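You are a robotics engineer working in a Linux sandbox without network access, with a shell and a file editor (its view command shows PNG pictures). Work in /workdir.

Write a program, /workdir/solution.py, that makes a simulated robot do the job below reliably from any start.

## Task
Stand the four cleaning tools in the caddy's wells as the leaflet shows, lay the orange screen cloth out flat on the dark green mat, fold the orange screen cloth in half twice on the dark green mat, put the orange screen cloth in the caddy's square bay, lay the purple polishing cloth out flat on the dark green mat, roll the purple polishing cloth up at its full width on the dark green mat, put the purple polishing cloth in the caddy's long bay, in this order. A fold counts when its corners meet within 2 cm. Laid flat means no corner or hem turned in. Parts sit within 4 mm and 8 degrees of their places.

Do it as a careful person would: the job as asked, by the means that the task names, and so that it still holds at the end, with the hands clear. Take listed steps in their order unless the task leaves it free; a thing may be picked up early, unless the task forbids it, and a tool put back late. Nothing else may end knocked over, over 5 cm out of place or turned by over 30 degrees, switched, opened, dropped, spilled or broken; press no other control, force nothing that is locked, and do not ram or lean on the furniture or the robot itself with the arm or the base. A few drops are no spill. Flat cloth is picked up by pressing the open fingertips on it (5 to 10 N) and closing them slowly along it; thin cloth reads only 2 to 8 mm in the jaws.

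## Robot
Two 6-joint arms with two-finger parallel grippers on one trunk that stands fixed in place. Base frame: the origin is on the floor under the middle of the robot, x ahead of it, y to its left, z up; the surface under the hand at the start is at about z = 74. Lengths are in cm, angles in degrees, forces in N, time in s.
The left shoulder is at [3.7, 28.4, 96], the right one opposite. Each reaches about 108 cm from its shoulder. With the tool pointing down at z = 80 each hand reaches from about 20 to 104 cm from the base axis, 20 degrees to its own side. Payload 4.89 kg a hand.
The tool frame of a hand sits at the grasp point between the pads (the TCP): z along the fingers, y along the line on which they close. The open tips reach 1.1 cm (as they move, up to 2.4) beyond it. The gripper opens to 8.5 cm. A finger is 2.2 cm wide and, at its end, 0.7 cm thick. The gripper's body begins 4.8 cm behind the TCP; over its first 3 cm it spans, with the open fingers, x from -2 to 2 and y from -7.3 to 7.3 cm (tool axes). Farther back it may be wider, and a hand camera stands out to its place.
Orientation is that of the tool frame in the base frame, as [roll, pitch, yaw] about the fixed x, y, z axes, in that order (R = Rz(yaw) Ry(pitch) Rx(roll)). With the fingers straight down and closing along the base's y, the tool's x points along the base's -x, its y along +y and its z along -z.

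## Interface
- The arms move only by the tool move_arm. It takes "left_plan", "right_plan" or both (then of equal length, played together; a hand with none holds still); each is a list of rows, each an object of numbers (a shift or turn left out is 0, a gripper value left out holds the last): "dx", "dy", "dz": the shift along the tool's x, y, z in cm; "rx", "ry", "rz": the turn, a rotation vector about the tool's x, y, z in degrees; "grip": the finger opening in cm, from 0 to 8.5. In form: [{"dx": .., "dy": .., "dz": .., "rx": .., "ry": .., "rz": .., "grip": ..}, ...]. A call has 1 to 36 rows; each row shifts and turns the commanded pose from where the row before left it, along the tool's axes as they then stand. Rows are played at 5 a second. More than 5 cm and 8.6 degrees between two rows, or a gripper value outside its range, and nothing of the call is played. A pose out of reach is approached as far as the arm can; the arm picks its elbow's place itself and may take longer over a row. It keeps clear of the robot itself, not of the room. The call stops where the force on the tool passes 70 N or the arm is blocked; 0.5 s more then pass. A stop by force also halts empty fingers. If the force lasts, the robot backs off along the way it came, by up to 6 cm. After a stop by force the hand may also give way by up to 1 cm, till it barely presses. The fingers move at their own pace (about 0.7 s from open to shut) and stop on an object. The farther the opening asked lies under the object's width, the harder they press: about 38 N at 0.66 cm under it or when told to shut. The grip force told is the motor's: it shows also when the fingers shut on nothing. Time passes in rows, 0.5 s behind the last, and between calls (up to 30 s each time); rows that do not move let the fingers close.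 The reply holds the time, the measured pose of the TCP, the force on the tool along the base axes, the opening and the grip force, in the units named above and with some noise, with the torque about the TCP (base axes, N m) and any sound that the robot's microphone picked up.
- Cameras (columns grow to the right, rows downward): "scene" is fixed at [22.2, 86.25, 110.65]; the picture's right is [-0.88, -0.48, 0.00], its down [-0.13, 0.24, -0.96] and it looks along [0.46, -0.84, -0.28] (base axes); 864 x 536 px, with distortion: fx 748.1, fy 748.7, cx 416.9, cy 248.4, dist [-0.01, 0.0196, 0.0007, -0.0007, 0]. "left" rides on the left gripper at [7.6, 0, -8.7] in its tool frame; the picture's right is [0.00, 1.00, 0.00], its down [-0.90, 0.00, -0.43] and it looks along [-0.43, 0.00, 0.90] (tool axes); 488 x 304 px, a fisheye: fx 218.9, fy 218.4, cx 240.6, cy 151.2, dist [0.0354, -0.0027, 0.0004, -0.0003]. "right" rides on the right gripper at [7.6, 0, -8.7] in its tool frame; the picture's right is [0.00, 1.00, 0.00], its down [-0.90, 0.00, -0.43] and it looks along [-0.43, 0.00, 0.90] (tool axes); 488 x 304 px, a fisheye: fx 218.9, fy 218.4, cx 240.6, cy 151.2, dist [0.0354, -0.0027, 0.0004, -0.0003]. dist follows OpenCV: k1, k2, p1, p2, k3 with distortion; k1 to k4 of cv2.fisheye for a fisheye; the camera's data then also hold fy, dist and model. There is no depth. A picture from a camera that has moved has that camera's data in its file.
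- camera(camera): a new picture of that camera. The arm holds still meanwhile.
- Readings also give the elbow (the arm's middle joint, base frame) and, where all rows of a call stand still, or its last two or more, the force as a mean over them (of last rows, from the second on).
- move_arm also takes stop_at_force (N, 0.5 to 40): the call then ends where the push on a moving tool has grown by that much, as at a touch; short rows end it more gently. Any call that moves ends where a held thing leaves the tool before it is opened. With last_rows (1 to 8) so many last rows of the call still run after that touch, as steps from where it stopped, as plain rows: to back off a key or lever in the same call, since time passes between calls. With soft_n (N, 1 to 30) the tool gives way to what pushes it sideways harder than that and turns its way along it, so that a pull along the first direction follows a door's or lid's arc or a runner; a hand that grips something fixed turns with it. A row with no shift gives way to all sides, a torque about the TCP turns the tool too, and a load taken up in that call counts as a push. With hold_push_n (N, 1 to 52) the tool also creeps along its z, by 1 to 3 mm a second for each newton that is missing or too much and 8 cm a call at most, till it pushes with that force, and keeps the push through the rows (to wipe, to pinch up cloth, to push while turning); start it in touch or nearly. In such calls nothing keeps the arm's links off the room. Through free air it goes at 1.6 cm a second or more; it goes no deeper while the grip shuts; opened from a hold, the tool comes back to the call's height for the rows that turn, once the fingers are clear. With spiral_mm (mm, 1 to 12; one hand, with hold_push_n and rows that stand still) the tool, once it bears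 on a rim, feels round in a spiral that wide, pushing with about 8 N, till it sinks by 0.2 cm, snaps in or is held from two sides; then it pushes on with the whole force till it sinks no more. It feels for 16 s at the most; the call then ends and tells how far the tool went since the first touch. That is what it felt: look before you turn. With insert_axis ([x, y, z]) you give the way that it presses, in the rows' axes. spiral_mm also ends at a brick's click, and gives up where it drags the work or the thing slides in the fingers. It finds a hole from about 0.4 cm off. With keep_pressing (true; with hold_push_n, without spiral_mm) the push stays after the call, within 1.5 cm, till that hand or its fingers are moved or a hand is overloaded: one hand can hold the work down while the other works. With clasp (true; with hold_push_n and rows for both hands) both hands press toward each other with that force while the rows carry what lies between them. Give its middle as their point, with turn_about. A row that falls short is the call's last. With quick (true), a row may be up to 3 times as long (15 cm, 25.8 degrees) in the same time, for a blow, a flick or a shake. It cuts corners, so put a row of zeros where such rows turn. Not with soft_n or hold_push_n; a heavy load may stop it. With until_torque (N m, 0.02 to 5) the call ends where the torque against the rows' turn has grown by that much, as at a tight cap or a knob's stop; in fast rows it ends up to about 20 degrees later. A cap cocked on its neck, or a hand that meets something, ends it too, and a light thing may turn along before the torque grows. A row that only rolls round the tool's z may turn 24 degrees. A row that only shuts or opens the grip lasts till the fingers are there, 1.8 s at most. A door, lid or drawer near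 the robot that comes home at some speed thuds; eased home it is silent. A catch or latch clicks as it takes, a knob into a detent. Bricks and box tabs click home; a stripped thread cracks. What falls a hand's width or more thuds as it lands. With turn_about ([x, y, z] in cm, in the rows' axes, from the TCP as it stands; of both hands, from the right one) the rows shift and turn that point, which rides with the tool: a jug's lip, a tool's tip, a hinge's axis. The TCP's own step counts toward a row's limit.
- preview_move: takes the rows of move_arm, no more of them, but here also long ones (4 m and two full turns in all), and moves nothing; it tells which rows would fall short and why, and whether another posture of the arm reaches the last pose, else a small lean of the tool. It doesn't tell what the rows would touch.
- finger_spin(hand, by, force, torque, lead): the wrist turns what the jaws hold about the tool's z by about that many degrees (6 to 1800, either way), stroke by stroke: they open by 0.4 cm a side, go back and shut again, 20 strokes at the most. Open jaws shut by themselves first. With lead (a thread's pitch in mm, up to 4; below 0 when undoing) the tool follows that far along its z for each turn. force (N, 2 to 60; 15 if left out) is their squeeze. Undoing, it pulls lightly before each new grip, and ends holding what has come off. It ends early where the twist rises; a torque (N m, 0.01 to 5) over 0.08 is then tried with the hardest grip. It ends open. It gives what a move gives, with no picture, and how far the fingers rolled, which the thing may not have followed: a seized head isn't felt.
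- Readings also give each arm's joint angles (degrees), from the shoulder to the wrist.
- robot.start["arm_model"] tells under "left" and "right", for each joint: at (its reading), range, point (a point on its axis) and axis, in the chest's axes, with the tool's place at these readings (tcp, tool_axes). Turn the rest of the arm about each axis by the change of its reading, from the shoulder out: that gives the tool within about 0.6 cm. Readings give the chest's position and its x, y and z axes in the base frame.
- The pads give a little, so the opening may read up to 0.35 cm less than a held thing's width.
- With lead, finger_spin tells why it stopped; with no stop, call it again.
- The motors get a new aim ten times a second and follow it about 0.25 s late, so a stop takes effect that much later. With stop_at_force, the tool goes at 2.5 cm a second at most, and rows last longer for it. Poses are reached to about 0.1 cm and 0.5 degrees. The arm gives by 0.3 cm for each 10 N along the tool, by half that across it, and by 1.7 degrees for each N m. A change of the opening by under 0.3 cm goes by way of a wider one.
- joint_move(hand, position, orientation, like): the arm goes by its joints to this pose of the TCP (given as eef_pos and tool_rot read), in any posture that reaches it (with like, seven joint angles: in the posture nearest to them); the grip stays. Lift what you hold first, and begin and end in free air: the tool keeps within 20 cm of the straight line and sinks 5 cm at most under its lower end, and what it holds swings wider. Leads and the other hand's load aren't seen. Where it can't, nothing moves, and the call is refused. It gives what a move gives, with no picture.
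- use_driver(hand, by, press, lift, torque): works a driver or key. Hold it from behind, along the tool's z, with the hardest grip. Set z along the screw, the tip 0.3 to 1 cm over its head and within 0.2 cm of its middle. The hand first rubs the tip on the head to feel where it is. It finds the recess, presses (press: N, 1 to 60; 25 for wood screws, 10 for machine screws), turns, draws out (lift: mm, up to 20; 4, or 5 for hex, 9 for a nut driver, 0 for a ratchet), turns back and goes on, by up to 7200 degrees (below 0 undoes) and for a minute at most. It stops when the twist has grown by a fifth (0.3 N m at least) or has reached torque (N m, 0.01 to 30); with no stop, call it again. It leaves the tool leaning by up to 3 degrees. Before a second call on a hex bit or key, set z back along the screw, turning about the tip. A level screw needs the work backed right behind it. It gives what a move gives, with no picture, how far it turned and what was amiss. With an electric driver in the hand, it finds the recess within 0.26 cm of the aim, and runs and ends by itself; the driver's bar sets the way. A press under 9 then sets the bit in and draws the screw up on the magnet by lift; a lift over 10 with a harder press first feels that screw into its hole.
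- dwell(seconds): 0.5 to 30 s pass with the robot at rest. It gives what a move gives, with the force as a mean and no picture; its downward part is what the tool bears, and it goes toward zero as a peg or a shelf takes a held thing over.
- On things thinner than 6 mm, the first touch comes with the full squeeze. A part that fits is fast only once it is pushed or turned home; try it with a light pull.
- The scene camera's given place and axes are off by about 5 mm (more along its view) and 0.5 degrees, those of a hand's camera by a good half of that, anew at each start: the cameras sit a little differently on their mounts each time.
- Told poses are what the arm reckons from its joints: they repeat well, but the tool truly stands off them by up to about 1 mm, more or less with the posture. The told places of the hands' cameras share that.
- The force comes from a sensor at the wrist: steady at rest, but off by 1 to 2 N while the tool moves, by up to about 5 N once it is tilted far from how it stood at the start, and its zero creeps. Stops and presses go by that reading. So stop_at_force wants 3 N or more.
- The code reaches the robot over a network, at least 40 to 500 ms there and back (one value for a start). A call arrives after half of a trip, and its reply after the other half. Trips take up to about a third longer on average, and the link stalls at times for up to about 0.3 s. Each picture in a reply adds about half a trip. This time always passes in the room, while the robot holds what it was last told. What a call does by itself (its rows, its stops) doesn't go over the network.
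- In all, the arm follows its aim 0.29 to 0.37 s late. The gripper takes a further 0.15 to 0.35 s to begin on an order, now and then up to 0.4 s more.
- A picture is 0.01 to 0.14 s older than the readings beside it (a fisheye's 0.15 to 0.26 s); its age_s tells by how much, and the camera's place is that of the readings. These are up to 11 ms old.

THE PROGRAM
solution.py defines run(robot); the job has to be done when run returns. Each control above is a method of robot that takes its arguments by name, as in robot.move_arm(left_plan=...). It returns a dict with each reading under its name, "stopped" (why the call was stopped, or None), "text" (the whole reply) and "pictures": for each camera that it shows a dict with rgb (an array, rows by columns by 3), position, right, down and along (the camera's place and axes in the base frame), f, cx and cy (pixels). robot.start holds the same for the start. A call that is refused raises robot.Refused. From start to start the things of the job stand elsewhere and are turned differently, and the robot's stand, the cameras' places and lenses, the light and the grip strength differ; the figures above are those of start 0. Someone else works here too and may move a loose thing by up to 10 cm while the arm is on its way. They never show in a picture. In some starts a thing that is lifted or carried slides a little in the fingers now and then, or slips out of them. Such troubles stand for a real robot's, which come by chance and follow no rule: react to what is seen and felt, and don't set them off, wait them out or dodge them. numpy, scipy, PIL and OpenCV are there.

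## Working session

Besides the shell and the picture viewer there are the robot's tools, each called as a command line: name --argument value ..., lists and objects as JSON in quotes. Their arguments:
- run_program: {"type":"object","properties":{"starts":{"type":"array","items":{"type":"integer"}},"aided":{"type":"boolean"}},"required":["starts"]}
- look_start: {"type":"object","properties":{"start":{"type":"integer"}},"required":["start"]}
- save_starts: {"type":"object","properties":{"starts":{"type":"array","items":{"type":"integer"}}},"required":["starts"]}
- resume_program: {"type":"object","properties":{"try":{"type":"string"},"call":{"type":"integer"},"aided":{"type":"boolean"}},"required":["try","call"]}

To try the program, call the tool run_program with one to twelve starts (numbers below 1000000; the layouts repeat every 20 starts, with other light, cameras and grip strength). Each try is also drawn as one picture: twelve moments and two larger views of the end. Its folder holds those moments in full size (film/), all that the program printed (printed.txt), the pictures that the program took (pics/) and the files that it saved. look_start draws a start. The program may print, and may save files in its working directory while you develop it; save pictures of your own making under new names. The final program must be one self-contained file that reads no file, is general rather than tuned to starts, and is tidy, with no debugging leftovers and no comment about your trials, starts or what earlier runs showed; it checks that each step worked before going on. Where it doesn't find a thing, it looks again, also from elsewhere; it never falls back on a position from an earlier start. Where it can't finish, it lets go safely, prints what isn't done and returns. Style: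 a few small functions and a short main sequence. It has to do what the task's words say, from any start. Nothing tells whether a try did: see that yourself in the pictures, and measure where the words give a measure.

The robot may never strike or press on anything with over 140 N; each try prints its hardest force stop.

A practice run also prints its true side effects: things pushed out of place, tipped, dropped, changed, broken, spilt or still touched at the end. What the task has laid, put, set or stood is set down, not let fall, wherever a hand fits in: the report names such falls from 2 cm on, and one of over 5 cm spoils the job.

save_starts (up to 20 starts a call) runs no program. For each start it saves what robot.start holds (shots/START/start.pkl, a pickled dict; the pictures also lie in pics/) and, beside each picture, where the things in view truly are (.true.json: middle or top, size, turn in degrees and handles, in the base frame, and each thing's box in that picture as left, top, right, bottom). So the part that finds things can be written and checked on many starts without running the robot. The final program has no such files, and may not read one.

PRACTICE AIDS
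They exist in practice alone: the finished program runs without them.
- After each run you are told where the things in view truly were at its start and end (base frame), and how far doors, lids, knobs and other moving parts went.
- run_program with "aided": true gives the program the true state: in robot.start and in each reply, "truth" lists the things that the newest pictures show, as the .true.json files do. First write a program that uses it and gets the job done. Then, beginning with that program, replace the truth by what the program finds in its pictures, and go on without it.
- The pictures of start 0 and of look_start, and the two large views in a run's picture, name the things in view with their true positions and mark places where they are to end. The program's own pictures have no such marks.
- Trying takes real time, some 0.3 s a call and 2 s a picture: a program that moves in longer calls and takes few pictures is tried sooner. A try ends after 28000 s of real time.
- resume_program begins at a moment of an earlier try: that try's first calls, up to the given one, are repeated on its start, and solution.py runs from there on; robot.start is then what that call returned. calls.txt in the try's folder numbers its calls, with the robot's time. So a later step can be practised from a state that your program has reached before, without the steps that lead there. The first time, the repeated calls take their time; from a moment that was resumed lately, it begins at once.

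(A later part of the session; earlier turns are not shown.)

```bash
cd /workdir && cat src/30_caddy.py src/40_tools.py
```

```text
# ---------------------------------------------------------------- finding the caddy and the tools

CADDY_SIZE = np.array([25.9, 30.7])         # over the middles of its rims
RIM, WELL_RIM, FLOOR = TABLE + 2.7, TABLE + 3.4, TABLE + 0.4
DIVIDERS = [((4.55, -14.5), (4.55, 14.5)), ((-12.2, 2.55), (3.8, 2.55))]
SQUARE_BAY, LONG_BAY = (-4.2, -6.4), (8.75, 0.0)

# A tool's parts are turned shapes: a colour and (height, radius) pairs. It is held at the height hold.
Tool = namedtuple("Tool", "name colour parts hold width well")
TOOLS = [                                   # in the leaflet's order, with the wells that it shows
    Tool("swab tube", (218, 18, 0.3, 1.0, 0.2),
         [("white", [(0, 1.25), (7, 1.25)]), ("own", [(7, 1.32), (8.3, 1.32), (8.5, 1.15)])],
         7.3, 2.65, (-6.2, 5.4)),
    Tool("screen cleaner bottle", (179, 17, 0.35, 1.0, 0.18),
         [("own", [(0, 1.55), (0.4, 1.75), (3.6, 1.75)]), ("white", [(3.6, 1.77), (7.8, 1.77)]),
          ("own", [(7.8, 1.75), (8.3, 1.7), (9.2, 1.05), (9.5, 1.0)]), ("white", [(9.5, 1.1), (12.4, 1.1)])],
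         8.3, 3.5, (-10.0, 12.4)),
    Tool("keyboard brush", (47, 6, 0.6, 1.0, 0.25),
         [("own", [(0, 0.8), (0.3, 0.87), (7.2, 0.87)]), ("metal", [(7.2, 0.87), (8.7, 0.87)]),
          ("dark", [(8.7, 0.9), (11.4, 1.18), (12.1, 0.8)])],
         10.8, 2.3, (2.0, 5.4)),
    Tool("air blower", (10, 7, 0.6, 1.0, 0.15),
         [("own", [(0, 1.5), (0.7, 1.9), (2, 2.2), (3.5, 2.28), (5, 2.15), (6.3, 1.85), (7.4, 1.35), (8, 0.8)]),
          ("dark", [(8, 0.62), (12.6, 0.3)])],
         8.2, 3.9, (-2.0, 11.8)),
]
Stance = namedtuple("Stance", "foot axis")


def climb(score, start, steps, rounds=6):
    """The arguments near start for which score is highest, and that score."""
    best, steps = np.array(start, float), np.array(steps, float)
    top = score(best)
    for _ in range(rounds):
        for _ in range(8):
            before = top
            for step in np.vstack([np.diag(steps), -np.diag(steps)]):
                value = score(best + step)
                if value > top:
                    best, top = best + step, value
            if top == before:
                break
        steps /= 2
    return best, top


def grid(centre, half, step):
    marks = np.arange(-half, half + step / 2, step)
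    return np.asarray(centre)[:2] + np.stack(np.meshgrid(marks, marks, indexing="ij"), -1)


def rim_marks():
    points, normals = outline(CADDY_SIZE, 0.7)
    inner = [np.linspace(a, b, int(dist(a, b) / 0.4)) for a, b in DIVIDERS]
    across = [np.tile(turned(unit(line[-1] - line[0]), 90), (len(line), 1)) for line in inner]
    return np.vstack([points, *inner]), np.vstack([normals, *across])


def fit_rims(view, caddy):
    """The caddy's frame fitted to the bright lines of its rims, and the share of them that was found."""
    points, normals = rim_marks()
    for reach in (12, 8, 6):
        lines = view.across(at(placed(caddy, points), RIM), turned(normals, caddy.yaw), reach)
        ridge = -ndimage.gaussian_filter1d(sample(view.rgb[..., 2], lines), 4.5, 1, order=2)[:, 12:-12]
        seen = sample(view.free, lines).min(1) > 0.9
        good = seen & (ridge.max(1) > 0.1)
        if good.sum() < 40:
            return caddy, 0.0
        found = view.on_plane(lines[np.arange(len(lines)), ridge.argmax(1) + 12][good], RIM)
        fit = least_squares(lambda p: np.sum((within(Frame(p[:2], p[2]), found) - points[good]) * normals[good], 1),
                            [*caddy.centre, caddy.yaw], loss="cauchy", f_scale=reach ** 2 / 500)
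        caddy = Frame(fit.x[:2], wrap(fit.x[2]))
    return caddy, np.sum(abs(fit.fun) < 0.13) / seen.sum()


def spot_caddy(view, near):
    """The caddy's frame, if the view shows it within some 20 cm of a place."""
    places = grid(near, 45, 0.5)
    greyness = view.colour(0, 180, 0, 0.2, 0.12, 0.8) * 1.0 - wooden(view)
    greyness = sample(greyness, view.pixels(at(places, RIM - 0.5)))
    guesses = []
    for yaw in range(0, 180, 3):
        beyond = (abs(turned(grid((0, 0), 23, 0.5), -yaw)) - CADDY_SIZE / 2).max(-1)
        pattern = np.select([beyond < 0.2, beyond < 2.5], [1.0, -1.5]).astype(np.float32)
        _, score, _, (column, row) = cv2.minMaxLoc(cv2.matchTemplate(greyness, pattern, cv2.TM_CCORR))
        guesses.append((score, Frame(places[row + 46, column + 46], yaw)))
    guess = max(guesses, key=lambda g: g[0])[1]
    caddy, share = max((fit_rims(view, Frame(guess.centre, guess.yaw + turn)) for turn in (0, 180)), key=lambda f: f[1])
    return caddy if share > 0.6 else None


def rings(profile, stance):
    side = unit(np.cross(stance.axis, [0.36, 0.48, 0.8]))
    ring = heading(np.arange(0, 360, 15)).T @ [side, np.cross(stance.axis, side)]
    return np.vstack([stance.foot + height * stance.axis + radius * ring for height, radius in profile])


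def length(tool):
    return tool.parts[-1][1][-1][0]


class Likeness:
    """Tells how well a tool in a given stance explains the colours round one place in some views."""

    def __init__(self, tool, views, place):
        self.tool, self.crops = tool, []
        for view in views:
            middle, half = view.pixels(place), int(11 * view.focal[0] / max(dist(place, view.eye), 16))
            zoom = 70 / half
            pixels = middle + grid((0, 0), 70, 1)[..., ::-1] / zoom
            kinds = {"own": view.colour(*tool.colour), "white": view.colour(0, 180, 0, 0.25, 0.5),
                     "dark": view.colour(0, 180, 0, 0.35, 0, 0.4), "metal": view.free, "free": view.free}
            self.crops.append((view, middle, zoom, {kind: sample(mask, pixels) for kind, mask in kinds.items()}))

    def __call__(self, stance):
        shared, either, plain, plain_area = 0.0, 1.0, 0.0, 1.0
        for view, middle, zoom, masks in self.crops:
            eye_height = (view.eye - stance.foot) @ stance.axis
            own = np.zeros(masks["own"].shape, np.uint8)
            for kind, profile in sorted(self.tool.parts, key=lambda part: -abs(part[1][0][0] - eye_height)):
                corners = (view.pixels(rings(profile, stance)) - middle) * zoom + 70
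                hull = cv2.convexHull((corners * 16).astype(np.int32))
                cv2.fillConvexPoly(own, hull, int(kind == "own"), shift=4)
                if kind != "own":
                    part = cv2.fillConvexPoly(np.zeros_like(own), hull, 1, shift=4) > 0
                    plain, plain_area = plain + masks[kind][part].sum(), plain_area + masks["free"][part].sum()
            both = masks["own"][own > 0].sum()
            shared, either = shared + both, either + masks["free"][own > 0].sum() + masks["own"].sum() - both
        return 0.9 * shared / either + 0.1 * plain / plain_area


def standing(xy, z=TABLE):
    return Stance(at(xy, z), UP)


def girth(tool):
    return max(radius for _, radius in tool.parts[0][1])


def lying(tool, xy, direction):
    """The stance of a tool on its side, with the middle of its coloured part over xy."""
    axis = at(heading(direction), 0)
    return Stance(at(xy, TABLE + girth(tool)) - axis * colour_height(tool), axis)


def colour_height(tool):
    return np.mean([[p[0][0], p[-1][0]] for kind, p in tool.parts if kind == "own"][-1])


def blobs(view, tool):
    """The middles of the largest patches of a tool's colour."""
    _, _, stats, middles = cv2.connectedComponentsWithStats(view.colour(*tool.colour).astype(np.uint8))
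    return [middles[k] for k in np.argsort(-stats[:, 4])[1:4] if stats[k, 4] >= 12]


def spot_standing(tool, views):
    """The likeliest stance of a tool upright on the table, and how well it fits."""
    guesses = [view.on_plane(blob, TABLE + colour_height(tool)) for view in views for blob in blobs(view, tool)]
    tests = [(Likeness(tool, views, at(xy, TABLE + 6)), xy) for xy in guesses]
    if not tests:
        return None, 0.0
    likeness, xy = max(tests, key=lambda test: test[0](standing(test[1])))
    xy, score = climb(lambda p: likeness(standing(p)), xy, [0.5, 0.5], 5)
    return standing(xy), score


def spot_lying(tool, views):
    """The likeliest stance of a tool on its side, and how well it fits."""
    fits = [(None, 0.0)]
    for xy in [view.on_plane(blob, TABLE + girth(tool)) for view in views for blob in blobs(view, tool)]:
        likeness = Likeness(tool, views, at(xy, TABLE + 1))
        direction = max(range(0, 360, 20), key=lambda d: likeness(lying(tool, xy, d)))
        if likeness(lying(tool, xy, direction)) > 0.2:
            best, score = climb(lambda p: likeness(lying(tool, p[:2], p[2])), [*xy, direction], [0.4, 0.4, 8], 4)
            fits.append((lying(tool, best[:2], best[2]), score))
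    return max(fits, key=lambda fit: fit[1])


def spot_tool(tool, views):
    """A tool's stance, upright or fallen, or None."""
    stance, score = spot_standing(tool, views)
    if score < 0.7:
        stance, score = max((stance, score + 0.05), spot_lying(tool, views), key=lambda fit: fit[1])
    return stance if score > 0.4 else None


def above(tool, height):
    """The tool without what lies under a height."""
    kind, profile = tool.parts[0]
    cut = [(height, np.interp(height, *zip(*profile)))] + [ring for ring in profile if ring[0] > height]
    return tool._replace(parts=[(kind, cut), *tool.parts[1:]])


def crispness(tool, views, stance):
    """How sharply the colours change across the outline of the tool's two upper parts."""
    total = 0.0
    for view in views:
        for _, profile in tool.parts[-2:]:
            hull = cv2.convexHull(view.pixels(rings(profile, stance)).astype(np.float32))[:, 0]
            sides = np.roll(hull, -1, 0) - hull
            lengths = np.linalg.norm(sides, axis=1) + 1e-6
            points = hull + np.linspace(0.1, 0.9, 5)[:, None, None] * sides
            out = turned(sides, 90) / lengths[:, None]
            change = dist(sample(view.rgb, points + out), sample(view.rgb, points - out))
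            total += np.sum(np.sqrt(change + 10) * sample(view.free, points) * lengths) / lengths.sum()
    return total


def sharpened(tool, views, stance):
    xy, _ = climb(lambda p: crispness(tool, views, standing(p, stance.foot[2])), stance.foot[:2], [0.06, 0.06], 3)
    return standing(xy, stance.foot[2])


# ---------------------------------------------------------------- looking round

def spare_reach(hand, pos, rot):
    """How much farther the arm could stretch at this pose; negative if it doesn't get there."""
    axes = rot.as_matrix()
    wrist = pos - 24.2 * axes[:, 2] - at(BASE[hand], 96)
    azimuth = bearing(wrist) + SIDE[hand] * np.degrees(np.arcsin(12.3 / max(np.hypot(*wrist[:2]), 13)))
    across = at(heading(azimuth + 90), 0)
    link = unit(np.cross(axes[:, 2], across))
    if link @ axes[:, 0] > 0.97:            # the last joint is at its end
        return -10.0
    return 81.0 - np.linalg.norm(wrist - across * (wrist @ across) - 10 * link)


def reachable(hand, pos, rot):
    """The pose, drawn towards the arm's base as far as it takes to reach it."""
    pos = np.array(pos, float)
    for _ in range(40):
        if spare_reach(hand, pos, rot) > 1:
            break
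        pos[:2] -= unit(pos[:2] - BASE[hand])
    return Pose(pos, rot)


def travel(rig, goals, height=TRAVEL):
    """Takes hands up, across and down to their poses."""
    paths = {}
    for hand, goal in goals.items():
        start = rig.pos(hand)
        paths[hand] = [Pose(at(start, max(start[2], height))),
                       Pose(at(goal.pos, max(goal.pos[2], height)), goal.rot, goal.grip), Pose(goal.pos)]
    return rig.move(paths)


def resting(hand, mat):
    return Pose(at(mat.centre + [-8, 42 * SIDE[hand]], TABLE + 30), facing(), OPEN)


def look_from(rig, hand, xy, height, yaw=0.0, lean=10.0):
    travel(rig, {hand: reachable(hand, at(xy, TABLE + height), facing(yaw, lean))._replace(grip=OPEN)})
    return rig.look(hand)


def survey(rig):
    """Finds the mat and trues the hand cameras on its edges. Gives its frame and the views taken."""
    rough = None
    for fallback in ((62, 0), (50, -12), (75, 12), (50, 12), (75, -12)):
        seen = np.vstack([view.patch(largest(green(view))) for view in map(rig.look, HANDS)])
        middle = np.percentile(seen, [2, 98], axis=0).mean(0) if len(seen) > 2000 else np.array(fallback, float)
        travel(rig, {"left": resting("left", Frame(middle, 0)),
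                     "right": Pose(at(middle - [0, 8], TABLE + 38), facing(0, 10), OPEN)})
        views = {hand: [rig.look(hand)] for hand in HANDS}
        rough = spot_mat(views["right"][0])
        if rough:
            break
    if not rough:
        raise Failed("the mat was not found")
    for x, y, height, yaw, lean in ((-9, 19, 22, -25, 0), (12, 20, 23, 35, 15), (0, 28, 26, -75, 5)):
        travel(rig, {h: reachable(h, at(rough[0].centre + [x, y * SIDE[h]], TABLE + height), facing(yaw * SIDE[h], lean))
                     for h in HANDS})
        for hand in HANDS:
            views[hand].append(rig.look(hand))
    rig.mount, mat, _ = calibrate(views, *rough)
    return mat, views["right"] + views["left"]


def find_caddy(rig, near):
    """The caddy's frame, from a view of the right hand straight over it."""
    for shift in ((0, 0), (0, 0), (-12, 0), (12, 0), (0, -15), (0, 15)):
        caddy = spot_caddy(look_from(rig, "right", np.add(near, shift), 26), np.add(near, shift))
        if caddy and dist(caddy.centre, np.add(near, shift)) > 8:
            caddy = spot_caddy(look_from(rig, "right", caddy.centre, 26), caddy.centre)
        if caddy:
            return caddy
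    raise Failed("the caddy was not found")


# ---------------------------------------------------------------- standing the tools in their wells

CARRY = 14.3                 # a carried tool's foot is this high over the table, above the other tools


def hand_balls(opening):
    """Balls (x, y, z, radius in the tool frame) that enclose the fingers, the gripper and its camera."""
    half, tip = opening / 2, tip_reach(opening)
    fingers = [(0, half + 0.6, tip - 1.2, 1.2), (0, half + 0.8, tip - 3, 1.4), (0, half + 1.8, -2.8, 1.9),
               (0, half / 2 + 3.4, -6.5, 2.1)]
    return np.array(fingers + [(x, -y, z, r) for x, y, z, r in fingers]
                    + [(0, 0, -11, 4.3), (0, 0, -16, 4.5), (0, 0, -22, 5.5), (8.3, 0, -10.2, 2.8)])


def tool_balls(tool, stance):
    return np.array([(*(stance.foot + height * stance.axis), radius) for _, profile in tool.parts
                     for height, radius in [*profile, np.mean(profile, 0)]])


def clearance(pose, obstacles):
    """The gap between the hand at a pose and the nearest of some balls."""
    balls = hand_balls(pose.grip)
    middles = pose.pos + pose.rot.apply(balls[:, :3])
    return np.min(dist(middles[:, None], obstacles[:, :3]) - balls[:, 3:] - obstacles[:, 3], initial=9.0)


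def best_turn(hand, point, rot, opening, obstacles):
    """The roomiest way to hold the hand, turned about the vertical, at a point and above it; and its merit."""
    def merit(turn):
        pose = Pose(point, Rotation.from_euler("z", turn, degrees=True) * rot, opening)
        room = min(clearance(pose._replace(pos=point + UP * rise), obstacles) for rise in (0, 3))
        reach = min(spare_reach(hand, point + UP * rise, pose.rot) for rise in (0, CARRY))
        yaw = abs(lean_and_yaw(pose.rot)[3])
        return min(room, 2.0) + 2 * min(reach, 0) - yaw / 200 - 9 * (yaw > 150), pose
    return max(map(merit, range(0, 360, 10)), key=lambda option: option[0])


def plan_grasp(tool, stance, well, obstacles):
    """The right hand's pose to take a standing tool: upright if reach allows, else leaning."""
    options = []
    for lean in (0, -12, -24, -36, -45):
        merit, pose = best_turn("right", stance.foot + UP * tool.hold, facing(0, lean), tool.width + 2.4, obstacles)
        onward, _ = best_turn("right", at(well, FLOOR + tool.hold), pose.rot, tool.width + 1.2, obstacles)
        options.append((min(merit, onward) + lean / 30, pose))
    return max(options, key=lambda option: option[0])[1]


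def holding(held, rot, foot):
    """The hand's pose that brings the foot of the held tool to a point."""
    return Pose(foot - rot.apply(held.foot), rot)


def let_go(rig, hand, opening):
    rig.grip(hand, opening, rows=3)
    rig.move({hand: reachable(hand, at(rig.pos(hand), max(rig.pos(hand)[2], TABLE + 17)), rig.rot(hand))})


def lift_tool(rig, tool, stance, grasp):
    """Comes down on a tool, grips and lifts it. Gives its stance in the tool frame, or None."""
    over = grasp.pos + UP * (length(tool) + 2.8 - tool.hold if stance.axis[2] else 5)
    travel(rig, {"right": grasp._replace(pos=over)}, TABLE + 16.5)
    rig.move({"right": grasp}, stop_at_force=5)
    if dist(rig.pos("right"), grasp.pos) < 0.8:
        rig.grip("right", min(tool.width, 2 * girth(tool)) - 1.2, rows=4)
        back = rig.rot("right").inv()
        held = Stance(back.apply(stance.foot - rig.pos("right")) * [1, 0, 1], back.apply(stance.axis))
        say(rig, 'width', rig.width("right"))  #DEV
        if abs(rig.width("right") - tool.width) < 0.9:
            high = reachable("right", grasp.pos + UP * CARRY, grasp.rot)
            if not rig.move({"right": [Pose(grasp.pos + UP), high]}, speed=15):
                return held
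    let_go(rig, "right", grasp.grip)
    return None


def after_sliding(rig, view, tool, held):
    """The held tool's stance in the tool frame as the hand's camera shows it, or None if it is gone."""
    pos, rot = rig.pos("right"), rig.rot("right")
    likeness = Likeness(tool, [view], pos)
    score, slide = max((likeness(Stance(pos + rot.apply(held.foot - s * held.axis), rot.apply(held.axis))), s)
                       for s in np.arange(-1, 6, 0.2))
    say(rig, 'slide', float(slide), float(score)) if abs(slide) > 0.5 or score < 0.55 else 0  #DEV
    if score < 0.25:
        return None
    return held._replace(foot=held.foot - slide * held.axis) if slide > 0.7 else held


def take_tool(rig, tool, stance, well, obstacles):
    """Looks closely at a standing tool from two places and takes it, unless it has moved."""
    grasp = plan_grasp(tool, stance, well, obstacles)
    sideways = grasp.rot.apply([0, 1, 0])
    over = at(grasp.pos, TABLE + 16.5)
    aside = over + at(turned(sideways[:2], -90), 0) * 5 + sideways * np.copysign(7, sideways @ (rig.pos("right") - over))
    views = []
    for place in (aside, over):
        travel(rig, {"right": reachable("right", place, grasp.rot)._replace(grip=OPEN)}, TABLE + 16.5)
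        views.append(rig.look("right"))
    (seen, score), (last, _) = spot_standing(tool, views), spot_standing(tool, views[1:])
    if score < 0.35 or not last or max(dist(seen.foot, stance.foot), 3 * dist(seen.foot, last.foot)) > 2:
        say(rig, 'moved?', float(score), seen and seen.foot, last and last.foot)  #DEV
        return None
    stance = sharpened(tool, views, seen)
    say(rig, tool.name, float(score), terr(rig, tool.name, stance.foot))  #DEV
    return lift_tool(rig, tool, stance, grasp._replace(pos=stance.foot + UP * tool.hold))


def insert_tool(rig, tool, held, caddy, obstacles):
    """Carries the held tool to its well and lowers it in. Gives the caddy's frame as last seen."""
    for _ in range(4):
        seat = at(placed(caddy, tool.well), FLOOR + tool.hold)
        rot = best_turn("right", seat, rig.rot("right"), tool.width + 1.2, obstacles)[1].rot
        rot = Rotation.align_vectors([UP], [rot.apply(held.axis)])[0] * rot
        held = after_sliding(rig, rig.look("right"), tool, held)
        if not held or travel(rig, {"right": reachable("right", *holding(held, rot, at(caddy.centre, TABLE + CARRY))[:2])},
                              TABLE + CARRY - rot.apply(held.foot)[2]):
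            break
        view = rig.look("right")
        caddy, held = spot_caddy(view, caddy.centre) or caddy, after_sliding(rig, view, tool, held)
        well = placed(caddy, tool.well)
        if not held or rig.move({"right": [holding(held, rot, at(well, z)) for z in (TABLE + CARRY, WELL_RIM + 3)]}):
            break
        again, share = fit_rims(rig.look("right"), caddy)
        say(rig, 'over well', placed(again, tool.well) - well, float(share), terr(rig, tool.name, well))  #DEV
        if share > 0.4 and dist(placed(again, tool.well), well) < 0.4:
            mouth, bottom = (holding(held, rot, at(well, z)) for z in (WELL_RIM + 0.5, FLOOR - 0.5))
            rig.move({"right": [mouth, bottom]}, speed=2.2, stop_at_force=4)
            say(rig, 'down', rig.pos("right") - bottom.pos)  #DEV
            if rig.pos("right")[2] > bottom.pos[2] + 0.85 and rig.width("right") > tool.width - 0.9:
                rig.still("right", 3, hold_push_n=8, spiral_mm=4, insert_axis=rot.inv().apply(-UP).tolist())
                say(rig, 'spiral', rig.pos("right") - bottom.pos)  #DEV
            break
    else:
        set_tool_down(rig, tool, held, rig.rot("right"), standing(placed(caddy, SQUARE_BAY), FLOOR))
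    let_go(rig, "right", tool.width + 1.2)
    return caddy


def seated(rig, tool, caddy):
    """Looks whether a tool stands on the floor of its well. Gives that and the caddy's frame."""
    for yaw in (0, 60, -60):
        view = look_from(rig, "right", placed(caddy, tool.well) - heading(yaw) * 3, 19, yaw, 0)
        caddy = spot_caddy(view, caddy.centre) or caddy
        well = placed(caddy, tool.well)
        likeness = Likeness(above(tool, WELL_RIM - FLOOR), [view], at(well, FLOOR + 7))
        score, rise = max((likeness(standing(well, FLOOR + z)), z) for z in (0, 1.5, 3))
        say(rig, 'seated', float(score), rise, terr(rig, tool.name, well))  #DEV
        if score > 0.3 and rise == 0:
            return True, caddy
    return False, caddy


def set_tool_down(rig, tool, held, rot, stance):
    pose = holding(held, rot, stance.foot)
    if not travel(rig, {"right": Pose(pose.pos + UP * 3, rot)}):
        rig.move({"right": Pose(pose.pos - UP, rot)}, speed=2, stop_at_force=4)
    let_go(rig, "right", 2 * girth(tool) + 2.5)


def raise_fallen(rig, tool, stance, mat, obstacles):
    """Stands a fallen tool up on a free spot; if it lies badly for that, lays it down better first."""
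    spots = grid(mat.centre - [4, 4], 10, 2).reshape(-1, 2)
    spot = max(spots, key=lambda p: min(dist(p, obstacles[:, :2]).min(), 17) - dist(p, (6, -42)) / 20)
    direction, opening = bearing(stance.axis), 2 * girth(tool) + 2.6
    grasp = Pose(at(stance.foot + stance.axis * (5 if girth(tool) > 2 else 6.5), TABLE + 2.7), facing(direction, 45), opening)
    easy = min(spare_reach("right", grasp.pos + UP * rise, grasp.rot) for rise in (0, CARRY)) > 0
    if easy and abs(direction) < 150 and clearance(grasp, obstacles) > 0.5:
        rot, goal = best_turn("right", at(spot, TABLE + 7), facing(0, -45), opening, obstacles)[1].rot, standing(spot)
    else:
        grasp = Pose(at(stance.foot + stance.axis * 4.5, TABLE + 2.6), facing(wrap(direction, 180)), opening)
        rot, goal = facing(wrap(direction, 180) - direction - 115), lying(tool, spot, -115)
    say(rig, 'fallen', tool.name, stance.foot, float(direction), goal.axis, terr(rig, tool.name, stance.foot + stance.axis * length(tool) / 2))  #DEV
    held = lift_tool(rig, tool, stance, grasp)
    if held:
        set_tool_down(rig, tool, held, rot, goal)


def find_tool(rig, tool, mat, near):
    """A tool's stance, from pairs of views: round where it was, then over the rest of the table."""
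    for place in (near, *(mat.centre + shift for shift in ((0, -22), (0, -50), (0, 5), (18, -8)))):
        stance = None
        for _ in range(2):
            stance = spot_tool(tool, [look_from(rig, "right", place[:2] + [2, side], 22) for side in (-7, 7)])
            if not stance or dist(stance.foot[:2], place[:2]) < 13:
                break
            place = stance.foot
        if stance:
            return stance
    raise Failed(f"the {tool.name} was not found")


def stand_tools(rig, mat, caddy, views):
    """Stands each tool in its well, in the leaflet's order. Gives the caddy's frame."""
    stances = {tool.name: spot_tool(tool, views) or find_tool(rig, tool, mat, mat.centre) for tool in TOOLS}
    for tool in TOOLS:
        for _ in range(8):
            stance = stances[tool.name]
            obstacles = np.vstack([tool_balls(t, stances[t.name]) for t in TOOLS if t is not tool])
            if stance.axis[2] == 0:
                raise_fallen(rig, tool, stance, mat, obstacles)
            elif held := take_tool(rig, tool, stance, placed(caddy, tool.well), obstacles):
                done, caddy = seated(rig, tool, insert_tool(rig, tool, held, caddy, obstacles))
                if done:
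                    stances[tool.name] = standing(placed(caddy, tool.well), FLOOR)
                    break
            stances[tool.name] = find_tool(rig, tool, mat, rig.pos("right"))
        else:
            raise Failed(f"the {tool.name} does not stand in its well")
    return caddy
```

```bash
cd /workdir && cat src/50_cloth.py src/60_flat.py src/70_fold.py
```

```text
# ---------------------------------------------------------------- seeing cloth

Cloth = namedtuple("Cloth", "name colour size")
ORANGE = Cloth("orange screen cloth", (23, 8, 0.35, 1.0, 0.12), (26.4, 26.4))
PURPLE = Cloth("purple polishing cloth", (272, 45, 0.15, 1.0, 0.03), (35.4, 24.4))
CAMERA = np.array([7.6, 0.0, -8.7])      # a hand camera's place in its tool frame
STEP = 0.25                  # the spacing of an outline's points


def area(points):
    return cv2.contourArea(np.asarray(points, np.float32), True)


def table_top(view):
    """Where the picture shows the table and what lies on it."""
    seen = view.patch(largest(grown(grown(wooden(view) | green(view), 2), -4)))
    mask = np.zeros(view.free.shape, np.uint8)
    if len(seen):
        hull = cv2.convexHull(seen.astype(np.float32))[:, 0]
        border = np.linspace(hull, np.roll(hull, -1, 0), 30, axis=1).reshape(-1, 2)
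        cv2.fillPoly(mask, [view.pixels(at(border, TABLE)).astype(np.int32)], 1)
    return mask > 0


def spot_cloth(view, cloth, z=TABLE + 0.2):
    """The cloth's outline on the table, anticlockwise, and whether all of it is in view; or None, False."""
    mask = view.colour(*cloth.colour) & table_top(view)
    mask = ndimage.binary_fill_holes(mask & grown(largest(grown(grown(mask, 1), -3)), 9))
    if mask.sum() < 150:
        return None, False
    fine = cv2.resize(cv2.GaussianBlur(mask.astype(np.float32), (0, 0), 0.6), None, fx=3, fy=3) > 0.5
    contours, _ = cv2.findContours(fine.astype(np.uint8), cv2.RETR_EXTERNAL, cv2.CHAIN_APPROX_NONE)
    points = view.on_plane((max(contours, key=cv2.contourArea)[:, 0] - 1) / 3, z)
    points = ndimage.gaussian_filter1d(points if area(points) > 0 else points[::-1], 2, 0, mode="wrap")
    way = np.cumsum(dist(points, np.roll(points, 1, 0)))
    even = np.stack([np.interp(np.arange(0, way[-1], STEP), way, c, period=way[-1]) for c in points.T], 1)
    whole = not (grown(mask, 2) & ~view.free).any() and not mask[:2].any()
    return even, whole


def middle_of(points):
    return (points.min(0) + points.max(0)) / 2


def look_down(rig, hand, place, distance=45.0):
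    """A view with a place on the table in the middle of what the fingers leave free."""
    for lean in range(0, 40, 3):
        rot = facing(0, 4 - lean)
        pos = at(place, TABLE) - rot.apply(CAMERA + distance * unit([-0.18, 0, 1]))
        if spare_reach(hand, pos, rot) > 1:
            break
    return look_from(rig, hand, pos, pos[2] - TABLE, 0, 4 - lean)


def find_cloth(rig, cloth, mat, near):
    """The outline of the whole cloth, seen from above it."""
    rig.cloth = cloth.name  #DEV
    for place in (near, *(mat.centre + shift for shift in ((0, 0), (5, 32), (0, -35)))):
        for distance in cloth.size[0] + np.array([11, 11, 19]):
            hand, other = HANDS if place[1] > mat.centre[1] - 20 else HANDS[::-1]
            if dist(rig.pos(other), resting(other, mat).pos) > 3:
                travel(rig, {other: resting(other, mat)})
            points, whole = spot_cloth(look_down(rig, hand, place, distance), cloth)
            if points is None or not 60 < area(points) < 1.3 * np.prod(cloth.size):
                break
            if whole and dist(middle_of(points), place) < 12:
                return points
            place = middle_of(points)
    raise Failed(f"the {cloth.name} was not found")


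ROUND = np.array([(1, -1), (1, 1), (-1, 1), (-1, -1)])        # a rectangle's corners, anticlockwise


def spread_corners(points, size):
    """Where the corners of a sheet of that size would lie if all that is turned in were opened out."""
    def fit(frame):
        outside = (abs(within(frame, points)) - half).max(1)
        return np.sum(np.exp(-(outside / 0.5) ** 2) - np.clip(outside - 0.6, 0, 2))

    half, frames = np.divide(size, 2), []
    for yaw in np.arange(-45, 135, 0.75):
        local = turned(points, -yaw)
        low, high = np.percentile(local, [3, 97], axis=0)
        slack = half - (high - low) / 2
        frames += [Frame(turned((low + high) / 2 + slack * shift, yaw), yaw) for shift in grid((0, 0), 1, 1).reshape(-1, 2)]
    return placed(max(frames, key=fit), ROUND * half)


def gaps(points, places):
    return dist(np.asarray(places)[..., None, :], points).min(-1)


def nearest(points, place):
    return points[np.argmin(dist(points, place))]


# ---------------------------------------------------------------- handling cloth

Grip = namedtuple("Grip", "place yaw lean", defaults=[(0.0, 0.0)])
MAT_REACH = 18.3             # how far from the mat's middle cloth may be drawn
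PINCH = 4.3                  # the opening with which flat cloth is pinched up


def tips_at(hand, tip, yaw, lean=(0.0, 0.0)):
    """The pose with the shut fingertips at a point; the wrist leans as told, and back if reach needs it."""
    wanted = leaning(lean, np.linalg.norm(lean)) * facing(yaw)
    for back in range(0, 56, 2):
        rot = leaning(np.subtract(BASE[hand], tip[:2]), back) * wanted
        pos = tip - rot.apply([0, 0, tip_reach(0)])
        if spare_reach(hand, pos, rot) > 0.5:
            break
    return Pose(pos, rot)


def fingertip(rig, hand):
    return rig.pos(hand) + rig.rot(hand).apply([0, 0, tip_reach(0)])


def holds(rig, hands, least=0.07):
    return all(least < rig.width(hand) < 3 for hand in hands)


def carry(rig, stations, speed=20.0):
    """Takes the fingertips through stations of each hand's point and yaw. Tells whether the cloth is still held."""
    paths = {h: [tips_at(h, *station[h]) for station in stations] for h in stations[0]}
    return not rig.move(paths, speed) and holds(rig, paths)


def raised(grips, height):
    return {h: grip._replace(place=at(grip.place, TABLE + height)) for h, grip in grips.items()}


def press_fingers(rig, hands, openings, force, lag, still=None):
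    """Moves the fingers along the cloth; those that face a still point, by default between two hands, stay put."""
    rows, still = {}, np.mean([fingertip(rig, h)[:2] for h in hands], 0) if still is None else still
    for hand in hands:
        outwards = rig.rot(hand).inv().apply(at(unit(fingertip(rig, hand)[:2] - still), 0))[1]
        grips = np.pad(openings, 3, "edge")
        steps = np.roll(np.diff(grips, prepend=grips[0]), lag) * outwards / 2
        rows[hand] = [{"dy": float(dy), "dz": 0.002, "grip": float(grip)} for dy, grip in zip(steps, grips)]
    return rig.play(rows, hold_push_n=force)


def touch(rig, grips, opening):
    """Sets the fingertips on the cloth. Tells whether they got there."""
    def poses(height):
        return {h: tips_at(h, *grip)._replace(grip=opening) for h, grip in raised(grips, height).items()}

    if rig.move({h: [poses(15)[h], poses(1.5)[h]] for h in grips}):
        return False
    rig.move(poses(-0.6), speed=2.5, stop_at_force=3)
    return True


def pinch(rig, grips, opening=PINCH, still=None):
    """Presses the open fingertips on the cloth and shuts them along it. Tells whether each hand has cloth."""
    if not touch(rig, grips, opening):
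        return False
    say(rig, 'touch', [round(float(fingertip(rig,h)[2]-74+2.4-tip_reach(opening)),2) for h in grips])  #DEV
    if press_fingers(rig, list(grips), np.linspace(opening, 0, 12), 7, 1, still):
        press_fingers(rig, list(grips), np.linspace(max(map(rig.width, grips)), 0, 6), 7, 1, still)
    say(rig, 'pinched', [rig.width(h) for h in grips], [round(float(fingertip(rig,h)[2]-74),2) for h in grips])  #DEV
    return holds(rig, grips, 0.15)


def lift_off(rig, hands):
    rig.move({h: [reachable(h, rig.pos(h) + UP * rise, rig.rot(h)) for rise in (3, 12)] for h in hands}, speed=15)


def put_down(rig, hands):
    """Lowers whatever the hands still hold to the table and lets go of it."""
    holding_hands = [h for h in hands if holds(rig, [h]) and fingertip(rig, h)[2] > TABLE + 4]
    if holding_hands:
        carry(rig, [{h: Grip(at(np.maximum(fingertip(rig, h)[:2], [rig.table_edge + 16, -99]), TABLE + 4), lean_and_yaw(rig.rot(h))[3])
                     for h in holding_hands}])
    if hands:
        rig.grip(hands, 5, rows=1)
        lift_off(rig, hands)


# ---------------------------------------------------------------- laying cloth out flat

def take_tip(rig, hand, points, tip):
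    """Pinches a bit of cloth that sticks out. Gives the grip and the way into the cloth there, or None."""
    inward = unit(points[dist(points, tip) < 5].mean(0) - tip + 0.5 * unit(points.mean(0) - tip))
    for depth, opening in ((3.0, PINCH), (4.0, 5.4), (3.5, 7)):
        grip = Grip(tip + inward * depth, wrap(bearing(inward) + 20 * SIDE[hand], 180) - 20 * SIDE[hand])
        if pinch(rig, {hand: grip}, opening):
            return grip, inward
        put_down(rig, [hand])
    return None, None


def trail(rig, points, tip, cloth, mat):
    """Hangs the cloth by a tip from the left hand and trails it across the mat. Tells whether it is still held."""
    grip, inward = take_tip(rig, "left", points, tip)
    if not grip:
        return False
    hang, yaw = np.hypot(*cloth.size), np.clip(grip.yaw + wrap(-90 - bearing(inward)), -135, 135)
    way = [(-5, 0, hang + 2), (-5, -17, hang), (-4, -6, hang - 6), (-3, hang - 13, 1.5)]
    return carry(rig, [{"left": Grip(at(grip.place + inward * 4, TABLE + 14), grip.yaw)}]
                 + [{"left": Grip(at(mat.centre, TABLE) + p, yaw, (0, 12))} for p in way])


def left_grip(rig):
    return Grip(fingertip(rig, "left")[:2], lean_and_yaw(rig.rot("left"))[3])


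def held_outline(rig, cloth, mat, shift):
    """The outline of the cloth that the left hand holds, as the right hand sees it."""
    return spot_cloth(look_from(rig, "right", mat.centre + shift, 26, 0, 4), cloth)[0]


def open_out(rig, points, cloth, mat):
    """What hangs lowest is a corner: finds two opposite ones, lays the cloth down by them, then by two neighbours."""
    tip = max(points[::3], key=lambda p: dist(p, points.mean(0)) + min(spare_reach("left", at(p, TABLE + 6), DOWN), 0))
    for tries_left in (2, 1, 0):
        points = held_outline(rig, cloth, mat, (-3, 0)) if trail(rig, points, tip, cloth, mat) else None
        if points is None:
            return
        held = left_grip(rig)
        tip = points[np.argmax(dist(points, held.place))]
        say(rig, 'tail', float(dist(tip, held.place)), tcloth(rig, cloth))  #DEV
        if dist(tip, held.place) > np.hypot(*cloth.size) - (7.5 if tries_left else 12):
            break
        put_down(rig, ["left"])
        travel(rig, {"right": resting("right", mat)})
    else:
        return
    if cloth.size[0] - cloth.size[1] < 5:           # a square is held off its diagonal, or two corners would coincide
        tip = max(points[dist(points, tip) < 7], key=lambda p: abs(wrap(bearing(p - held.place) - bearing(tip - held.place))))
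    grip, _ = take_tip(rig, "right", points, tip)
    if not (grip and lay_down(rig, {"left": held, "right": grip}, 1, cloth, mat)):
        return
    spread(rig, ["right"])
    held, points = left_grip(rig), held_outline(rig, cloth, mat, (-4, -6))
    if points is None:
        return
    tip = points[np.argmax(points @ heading(155))]
    say(rig, 'next', float(dist(tip, held.place)), tcloth(rig, cloth))  #DEV
    grip, _ = take_tip(rig, "right", points, tip) if dist(tip, held.place) > 17 else (None, None)
    if grip and lay_down(rig, {"left": held, "right": grip}, -1, cloth, mat):
        spread(rig, HANDS)


def apart(offset, room):
    """How the left wrist leans to clear the right one, if it is offset by less than some room, or not beside it."""
    ahead = turned(unit(offset), -90)
    return unit(offset) * np.clip(room - np.linalg.norm(offset), 0, 8) * 3.5 + ahead * ahead[1] * 12


def pair_of_grips(places):
    """Grips for both hands, closing along the line between two places."""
    left, right = places if unit(places[1] - places[0])[1] < -0.3 else places[::-1]
    yaw = wrap(bearing(left - right) - 90)
    return {h: Grip(place, yaw, SIDE[h] * apart(left - right, 20)) for h, place in zip(HANDS, (left, right))}


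def edge_grips(ends, along=3.0, inward=1.2):
    """Both hands' grips near the ends of an edge, which is given anticlockwise."""
    way = unit(ends[1] - ends[0])
    return pair_of_grips(ends + np.outer([along, -along], way) + turned(way, 90) * inward)


def abreast(grips, middle, height, span, pitch, turn=1.0):
    """A station with both grips turned, wholly or in part, to lie side by side."""
    yaw = wrap(bearing(grips["left"].place - grips["right"].place) - 90)
    ahead, offset = heading(yaw * (1 - turn)), heading(yaw * (1 - turn) + 90) * span
    return {h: Grip(at(middle + SIDE[h] * offset / 2, TABLE + height), np.clip(grip.yaw - yaw * turn, -160, 160),
                    ahead * pitch * min(height / 10, 1) + SIDE[h] * apart(offset, 15))
            for h, grip in grips.items()}


def span_of(rig):
    return dist(*(fingertip(rig, hand) for hand in HANDS))


def lay_down(rig, grips, forward, cloth, mat):
    """Lifts the cloth in both hands, draws it taut and trails it onto the mat, away from the robot or towards it."""
    middle = np.mean([grip.place for grip in grips.values()], 0)
    span, top, aloft, pitch = span_of(rig), cloth.size[0] + 3, mat.centre - [6 * forward, 0], -50 * (forward > 0)
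    if not carry(rig, [abreast(grips, middle + (aloft - middle) * s, 6 + (top - 6) * s ** 0.5, span, pitch, s)
                       for s in (0, 0.25, 0.5, 0.75, 1)]):
        return False
    rig.move({h: Pose(rig.pos(h) + [0, SIDE[h] * 6, 0]) for h in HANDS}, speed=0.9, stop_at_force=2)
    say(rig, 'taut', span, span_of(rig), [(rig.force(h)[1].item(), rig.width(h)) for h in HANDS]); rig.look('scene')  #DEV
    span = span_of(rig) - 0.9
    length = cloth.size[0 if span < np.mean(cloth.size) - 7 else 1]
    hang, end = length - 1.5, length / 2 - 1.5
    way = [(-24, top), (max(end - hang - 8, -25), hang + 2), (end - hang + 2, hang - 4), (end - 6, 3.5), (end - 1.5, 0.8), (end, 0.25)]
    return carry(rig, [abreast(grips, mat.centre + [x * forward, 0], height, span, pitch) for x, height in way], speed=14)


def spread(rig, hands):
    """Lets go by opening the fingers along the cloth, which smooths out what they had gathered."""
    press_fingers(rig, hands, np.linspace(0, PINCH, 9), 4, 2)
    lift_off(rig, hands)


def sides_of(corners):
    return np.stack([corners, np.roll(corners, -1, 0)], 1)


def outward(side):
    return turned(unit(side[1] - side[0]), -90)


def hem_to_hold(points, corners, trailed):
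    """The ends of the best stretch of the cloth's own edge, and its merit; the side that was trailed last is likeliest."""
    options = []
    for a, b in sides_of(corners):
        side = np.linspace(a, b, 60)
        shown = side[gaps(points, side) < 1.3]
        if len(shown) > 30 and dist(shown[0], shown[-1]) > 20:
            ends = np.array([nearest(points, p) for p in shown[[0, -1]]])
            true_corners = np.sort(np.exp(-(gaps(points, [a, b]) / 2.5) ** 2))
            reach = min(spare_reach(h, at(g.place, TABLE + 3), facing(g.yaw)) for h, g in edge_grips(ends).items())
            merit = (true_corners @ (1, 1.5) + len(shown) / 60 + 0.25 * outward((a, b)) @ trailed
                     + 0.7 * (dist(a, b) < dist(corners[0], corners[2]) * 0.72) + min(reach, 0) / 20
                     - 0.3 * (unit(b - a)[1] < -0.3))
            options.append((merit, ends))
    return max(options, key=lambda option: option[0], default=(0, None))


def lay_by_hem(rig, ends, cloth, mat):
    """Takes the cloth by the ends of a hem and lays it down anew. Gives the way its loose end was trailed."""
    grips = edge_grips(ends)
    forward = np.sign((ends[1] - ends[0]) @ (grips["left"].place - grips["right"].place))
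    if pinch(rig, grips) and lay_down(rig, grips, forward, cloth, mat):
        spread(rig, HANDS)
    return np.array([-forward, 0])


def worst_flaw(points, corners):
    """Where the outline falls most short of the flat cloth's, by how much, and the way out there."""
    border = np.linspace(corners, np.roll(corners, -1, 0), 12, endpoint=False, axis=1).reshape(-1, 2)
    short = np.array([-cv2.pointPolygonTest(points.astype(np.float32), tuple(p), True) for p in border])
    k = np.argmax(short)
    return nearest(points, border[k]), short[k], unit(outward(border[[k - 1, k]]) + outward(border[[k, (k + 1) % 48]]))


def drag(rig, points, side, reach, mat):
    """Draws the cloth by a side, under two fingertips, till that side lies square at some distance from the mat's middle."""
    ends = np.array([nearest(points, p) for p in side])
    grips, way = edge_grips(ends, 3, 2.2), heading(90 * round(bearing(outward(side)) / 90))
    if touch(rig, grips, 1.5):
        goals = {h: mat.centre + way * reach + turned(g.place - side.mean(0), wrap(-bearing(outward(side)), 90)) * 1.05
                 for h, g in grips.items()}
        rig.move({h: Pose(rig.pos(h) + at(goals[h] - g.place, 0)) for h, g in grips.items()}, speed=5, hold_push_n=3)
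    lift_off(rig, HANDS)


def drag_clear(rig, points, corners, out, mat):
    """Draws the cloth away from a flaw, as far as the mat allows, which unrolls what is turned under."""
    def merit(side):
        room = MAT_REACH - (side.mean(0) - mat.centre) @ outward(side)
        return room * (0.35 - outward(side) @ out)

    drag(rig, points, max(sides_of(corners), key=merit), MAT_REACH, mat)


def smooth(rig, place, out):
    """Holds the cloth down with one hand and brushes a flaw outwards with the other."""
    grips = pair_of_grips([place - out * 5.5, place - out * 20])
    brush, holder = sorted(HANDS, key=lambda h: dist(grips[h].place, place))
    if touch(rig, grips, 0.6):
        rig.still(brush, 2, hold_push_n=2)
        rig.still(holder, 2, hold_push_n=8, keep_pressing=True)
        start = rig.pos(brush) + UP * 0.15
        rig.move({brush: [Pose(start), Pose(start + at(out * 10, 0))]}, speed=6)
    lift_off(rig, HANDS)


def lay_flat(rig, cloth, mat, near, rounds=30):
    """Lays the cloth out flat and square on the mat, lengthwise away from the robot. Gives its outline."""
    trailed, repairs, opened = np.zeros(2), 0, False
    for _ in range(rounds):
        points = find_cloth(rig, cloth, mat, near)
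        near, corners = mat.centre, spread_corners(points, cloth.size)
        share = area(points) / np.prod(cloth.size)
        merit, ends = hem_to_hold(points, corners, trailed)
        place, short, out = worst_flaw(points, corners)
        lengthwise = np.ptp(points[:, 0]) > cloth.size[0] - 5
        say(rig, cloth.name[:6], [round(float(short), 1)], float(share), float(merit), tcloth(rig, cloth))  #DEV
        if rig.state['clock'] > LIMIT[0]: return points  #DEV
        if short < 1.0 and share > 0.95 and lengthwise:
            if abs(within(mat, points)).max() < MAT_REACH + 0.7 and abs(wrap(bearing(corners[1] - corners[0]), 90)) < 10:
                return points
            side = min(sides_of(corners), key=lambda s: (corners.mean(0) - mat.centre) @ outward(s))
            say(rig, 'ACT', 'centre')  #DEV
            drag(rig, points, side, dist(side.mean(0), corners.mean(0)), mat)
        elif share > 0.86 and lengthwise and repairs < 4:
            repairs += 1
            say(rig, 'ACT', 'drag' if repairs % 2 else 'smooth')  #DEV
            drag_clear(rig, points, corners, out, mat) if repairs % 2 else smooth(rig, place, out)
        elif merit > 2 and share > (0.55 if opened else 0.68):
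            say(rig, 'ACT', 'lay')  #DEV
            trailed, repairs, opened = lay_by_hem(rig, ends, cloth, mat), 0, False
        else:
            say(rig, 'ACT', 'open')  #DEV
            open_out(rig, points, cloth, mat)
            trailed, repairs, opened = np.array([1, 0]), 2, True
        put_down(rig, [hand for hand in HANDS if rig.width(hand) < 3 and rig.asked[hand] == 0])
    raise Failed(f"the {cloth.name} would not lie flat")


# ---------------------------------------------------------------- folding and rolling

def box_of(points):
    """The corners, anticlockwise from the far right one, of the rectangle that an outline follows."""
    yaw = wrap(cv2.minAreaRect(points.astype(np.float32))[2], 90)
    low, high = np.percentile(turned(points, -yaw), [4, 96], axis=0)
    return turned((low + high) / 2 + ROUND * (high - low) / 2, yaw)


def swing(rig, grips, shift, tilt, rest, peak=0.36):
    """Carries what the hands have pinched over the cloth, tipping the wrists that way. Tells whether it is still held."""
    starts, length = {h: fingertip(rig, h)[:2] for h in grips}, np.linalg.norm(shift)
    return carry(rig, [{h: Grip(at(starts[h] + shift * s, TABLE + rest + peak * length * max(np.sin(np.pi * s), 0) ** 0.7), g.yaw,
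                                np.multiply(g.lean, 1 - s) + unit(shift) * tilt * s) for h, g in grips.items()}
                       for s in (0.05, 0.15, 0.3, 0.5, 0.7, 0.85, 0.95, 1)], speed=10)
```

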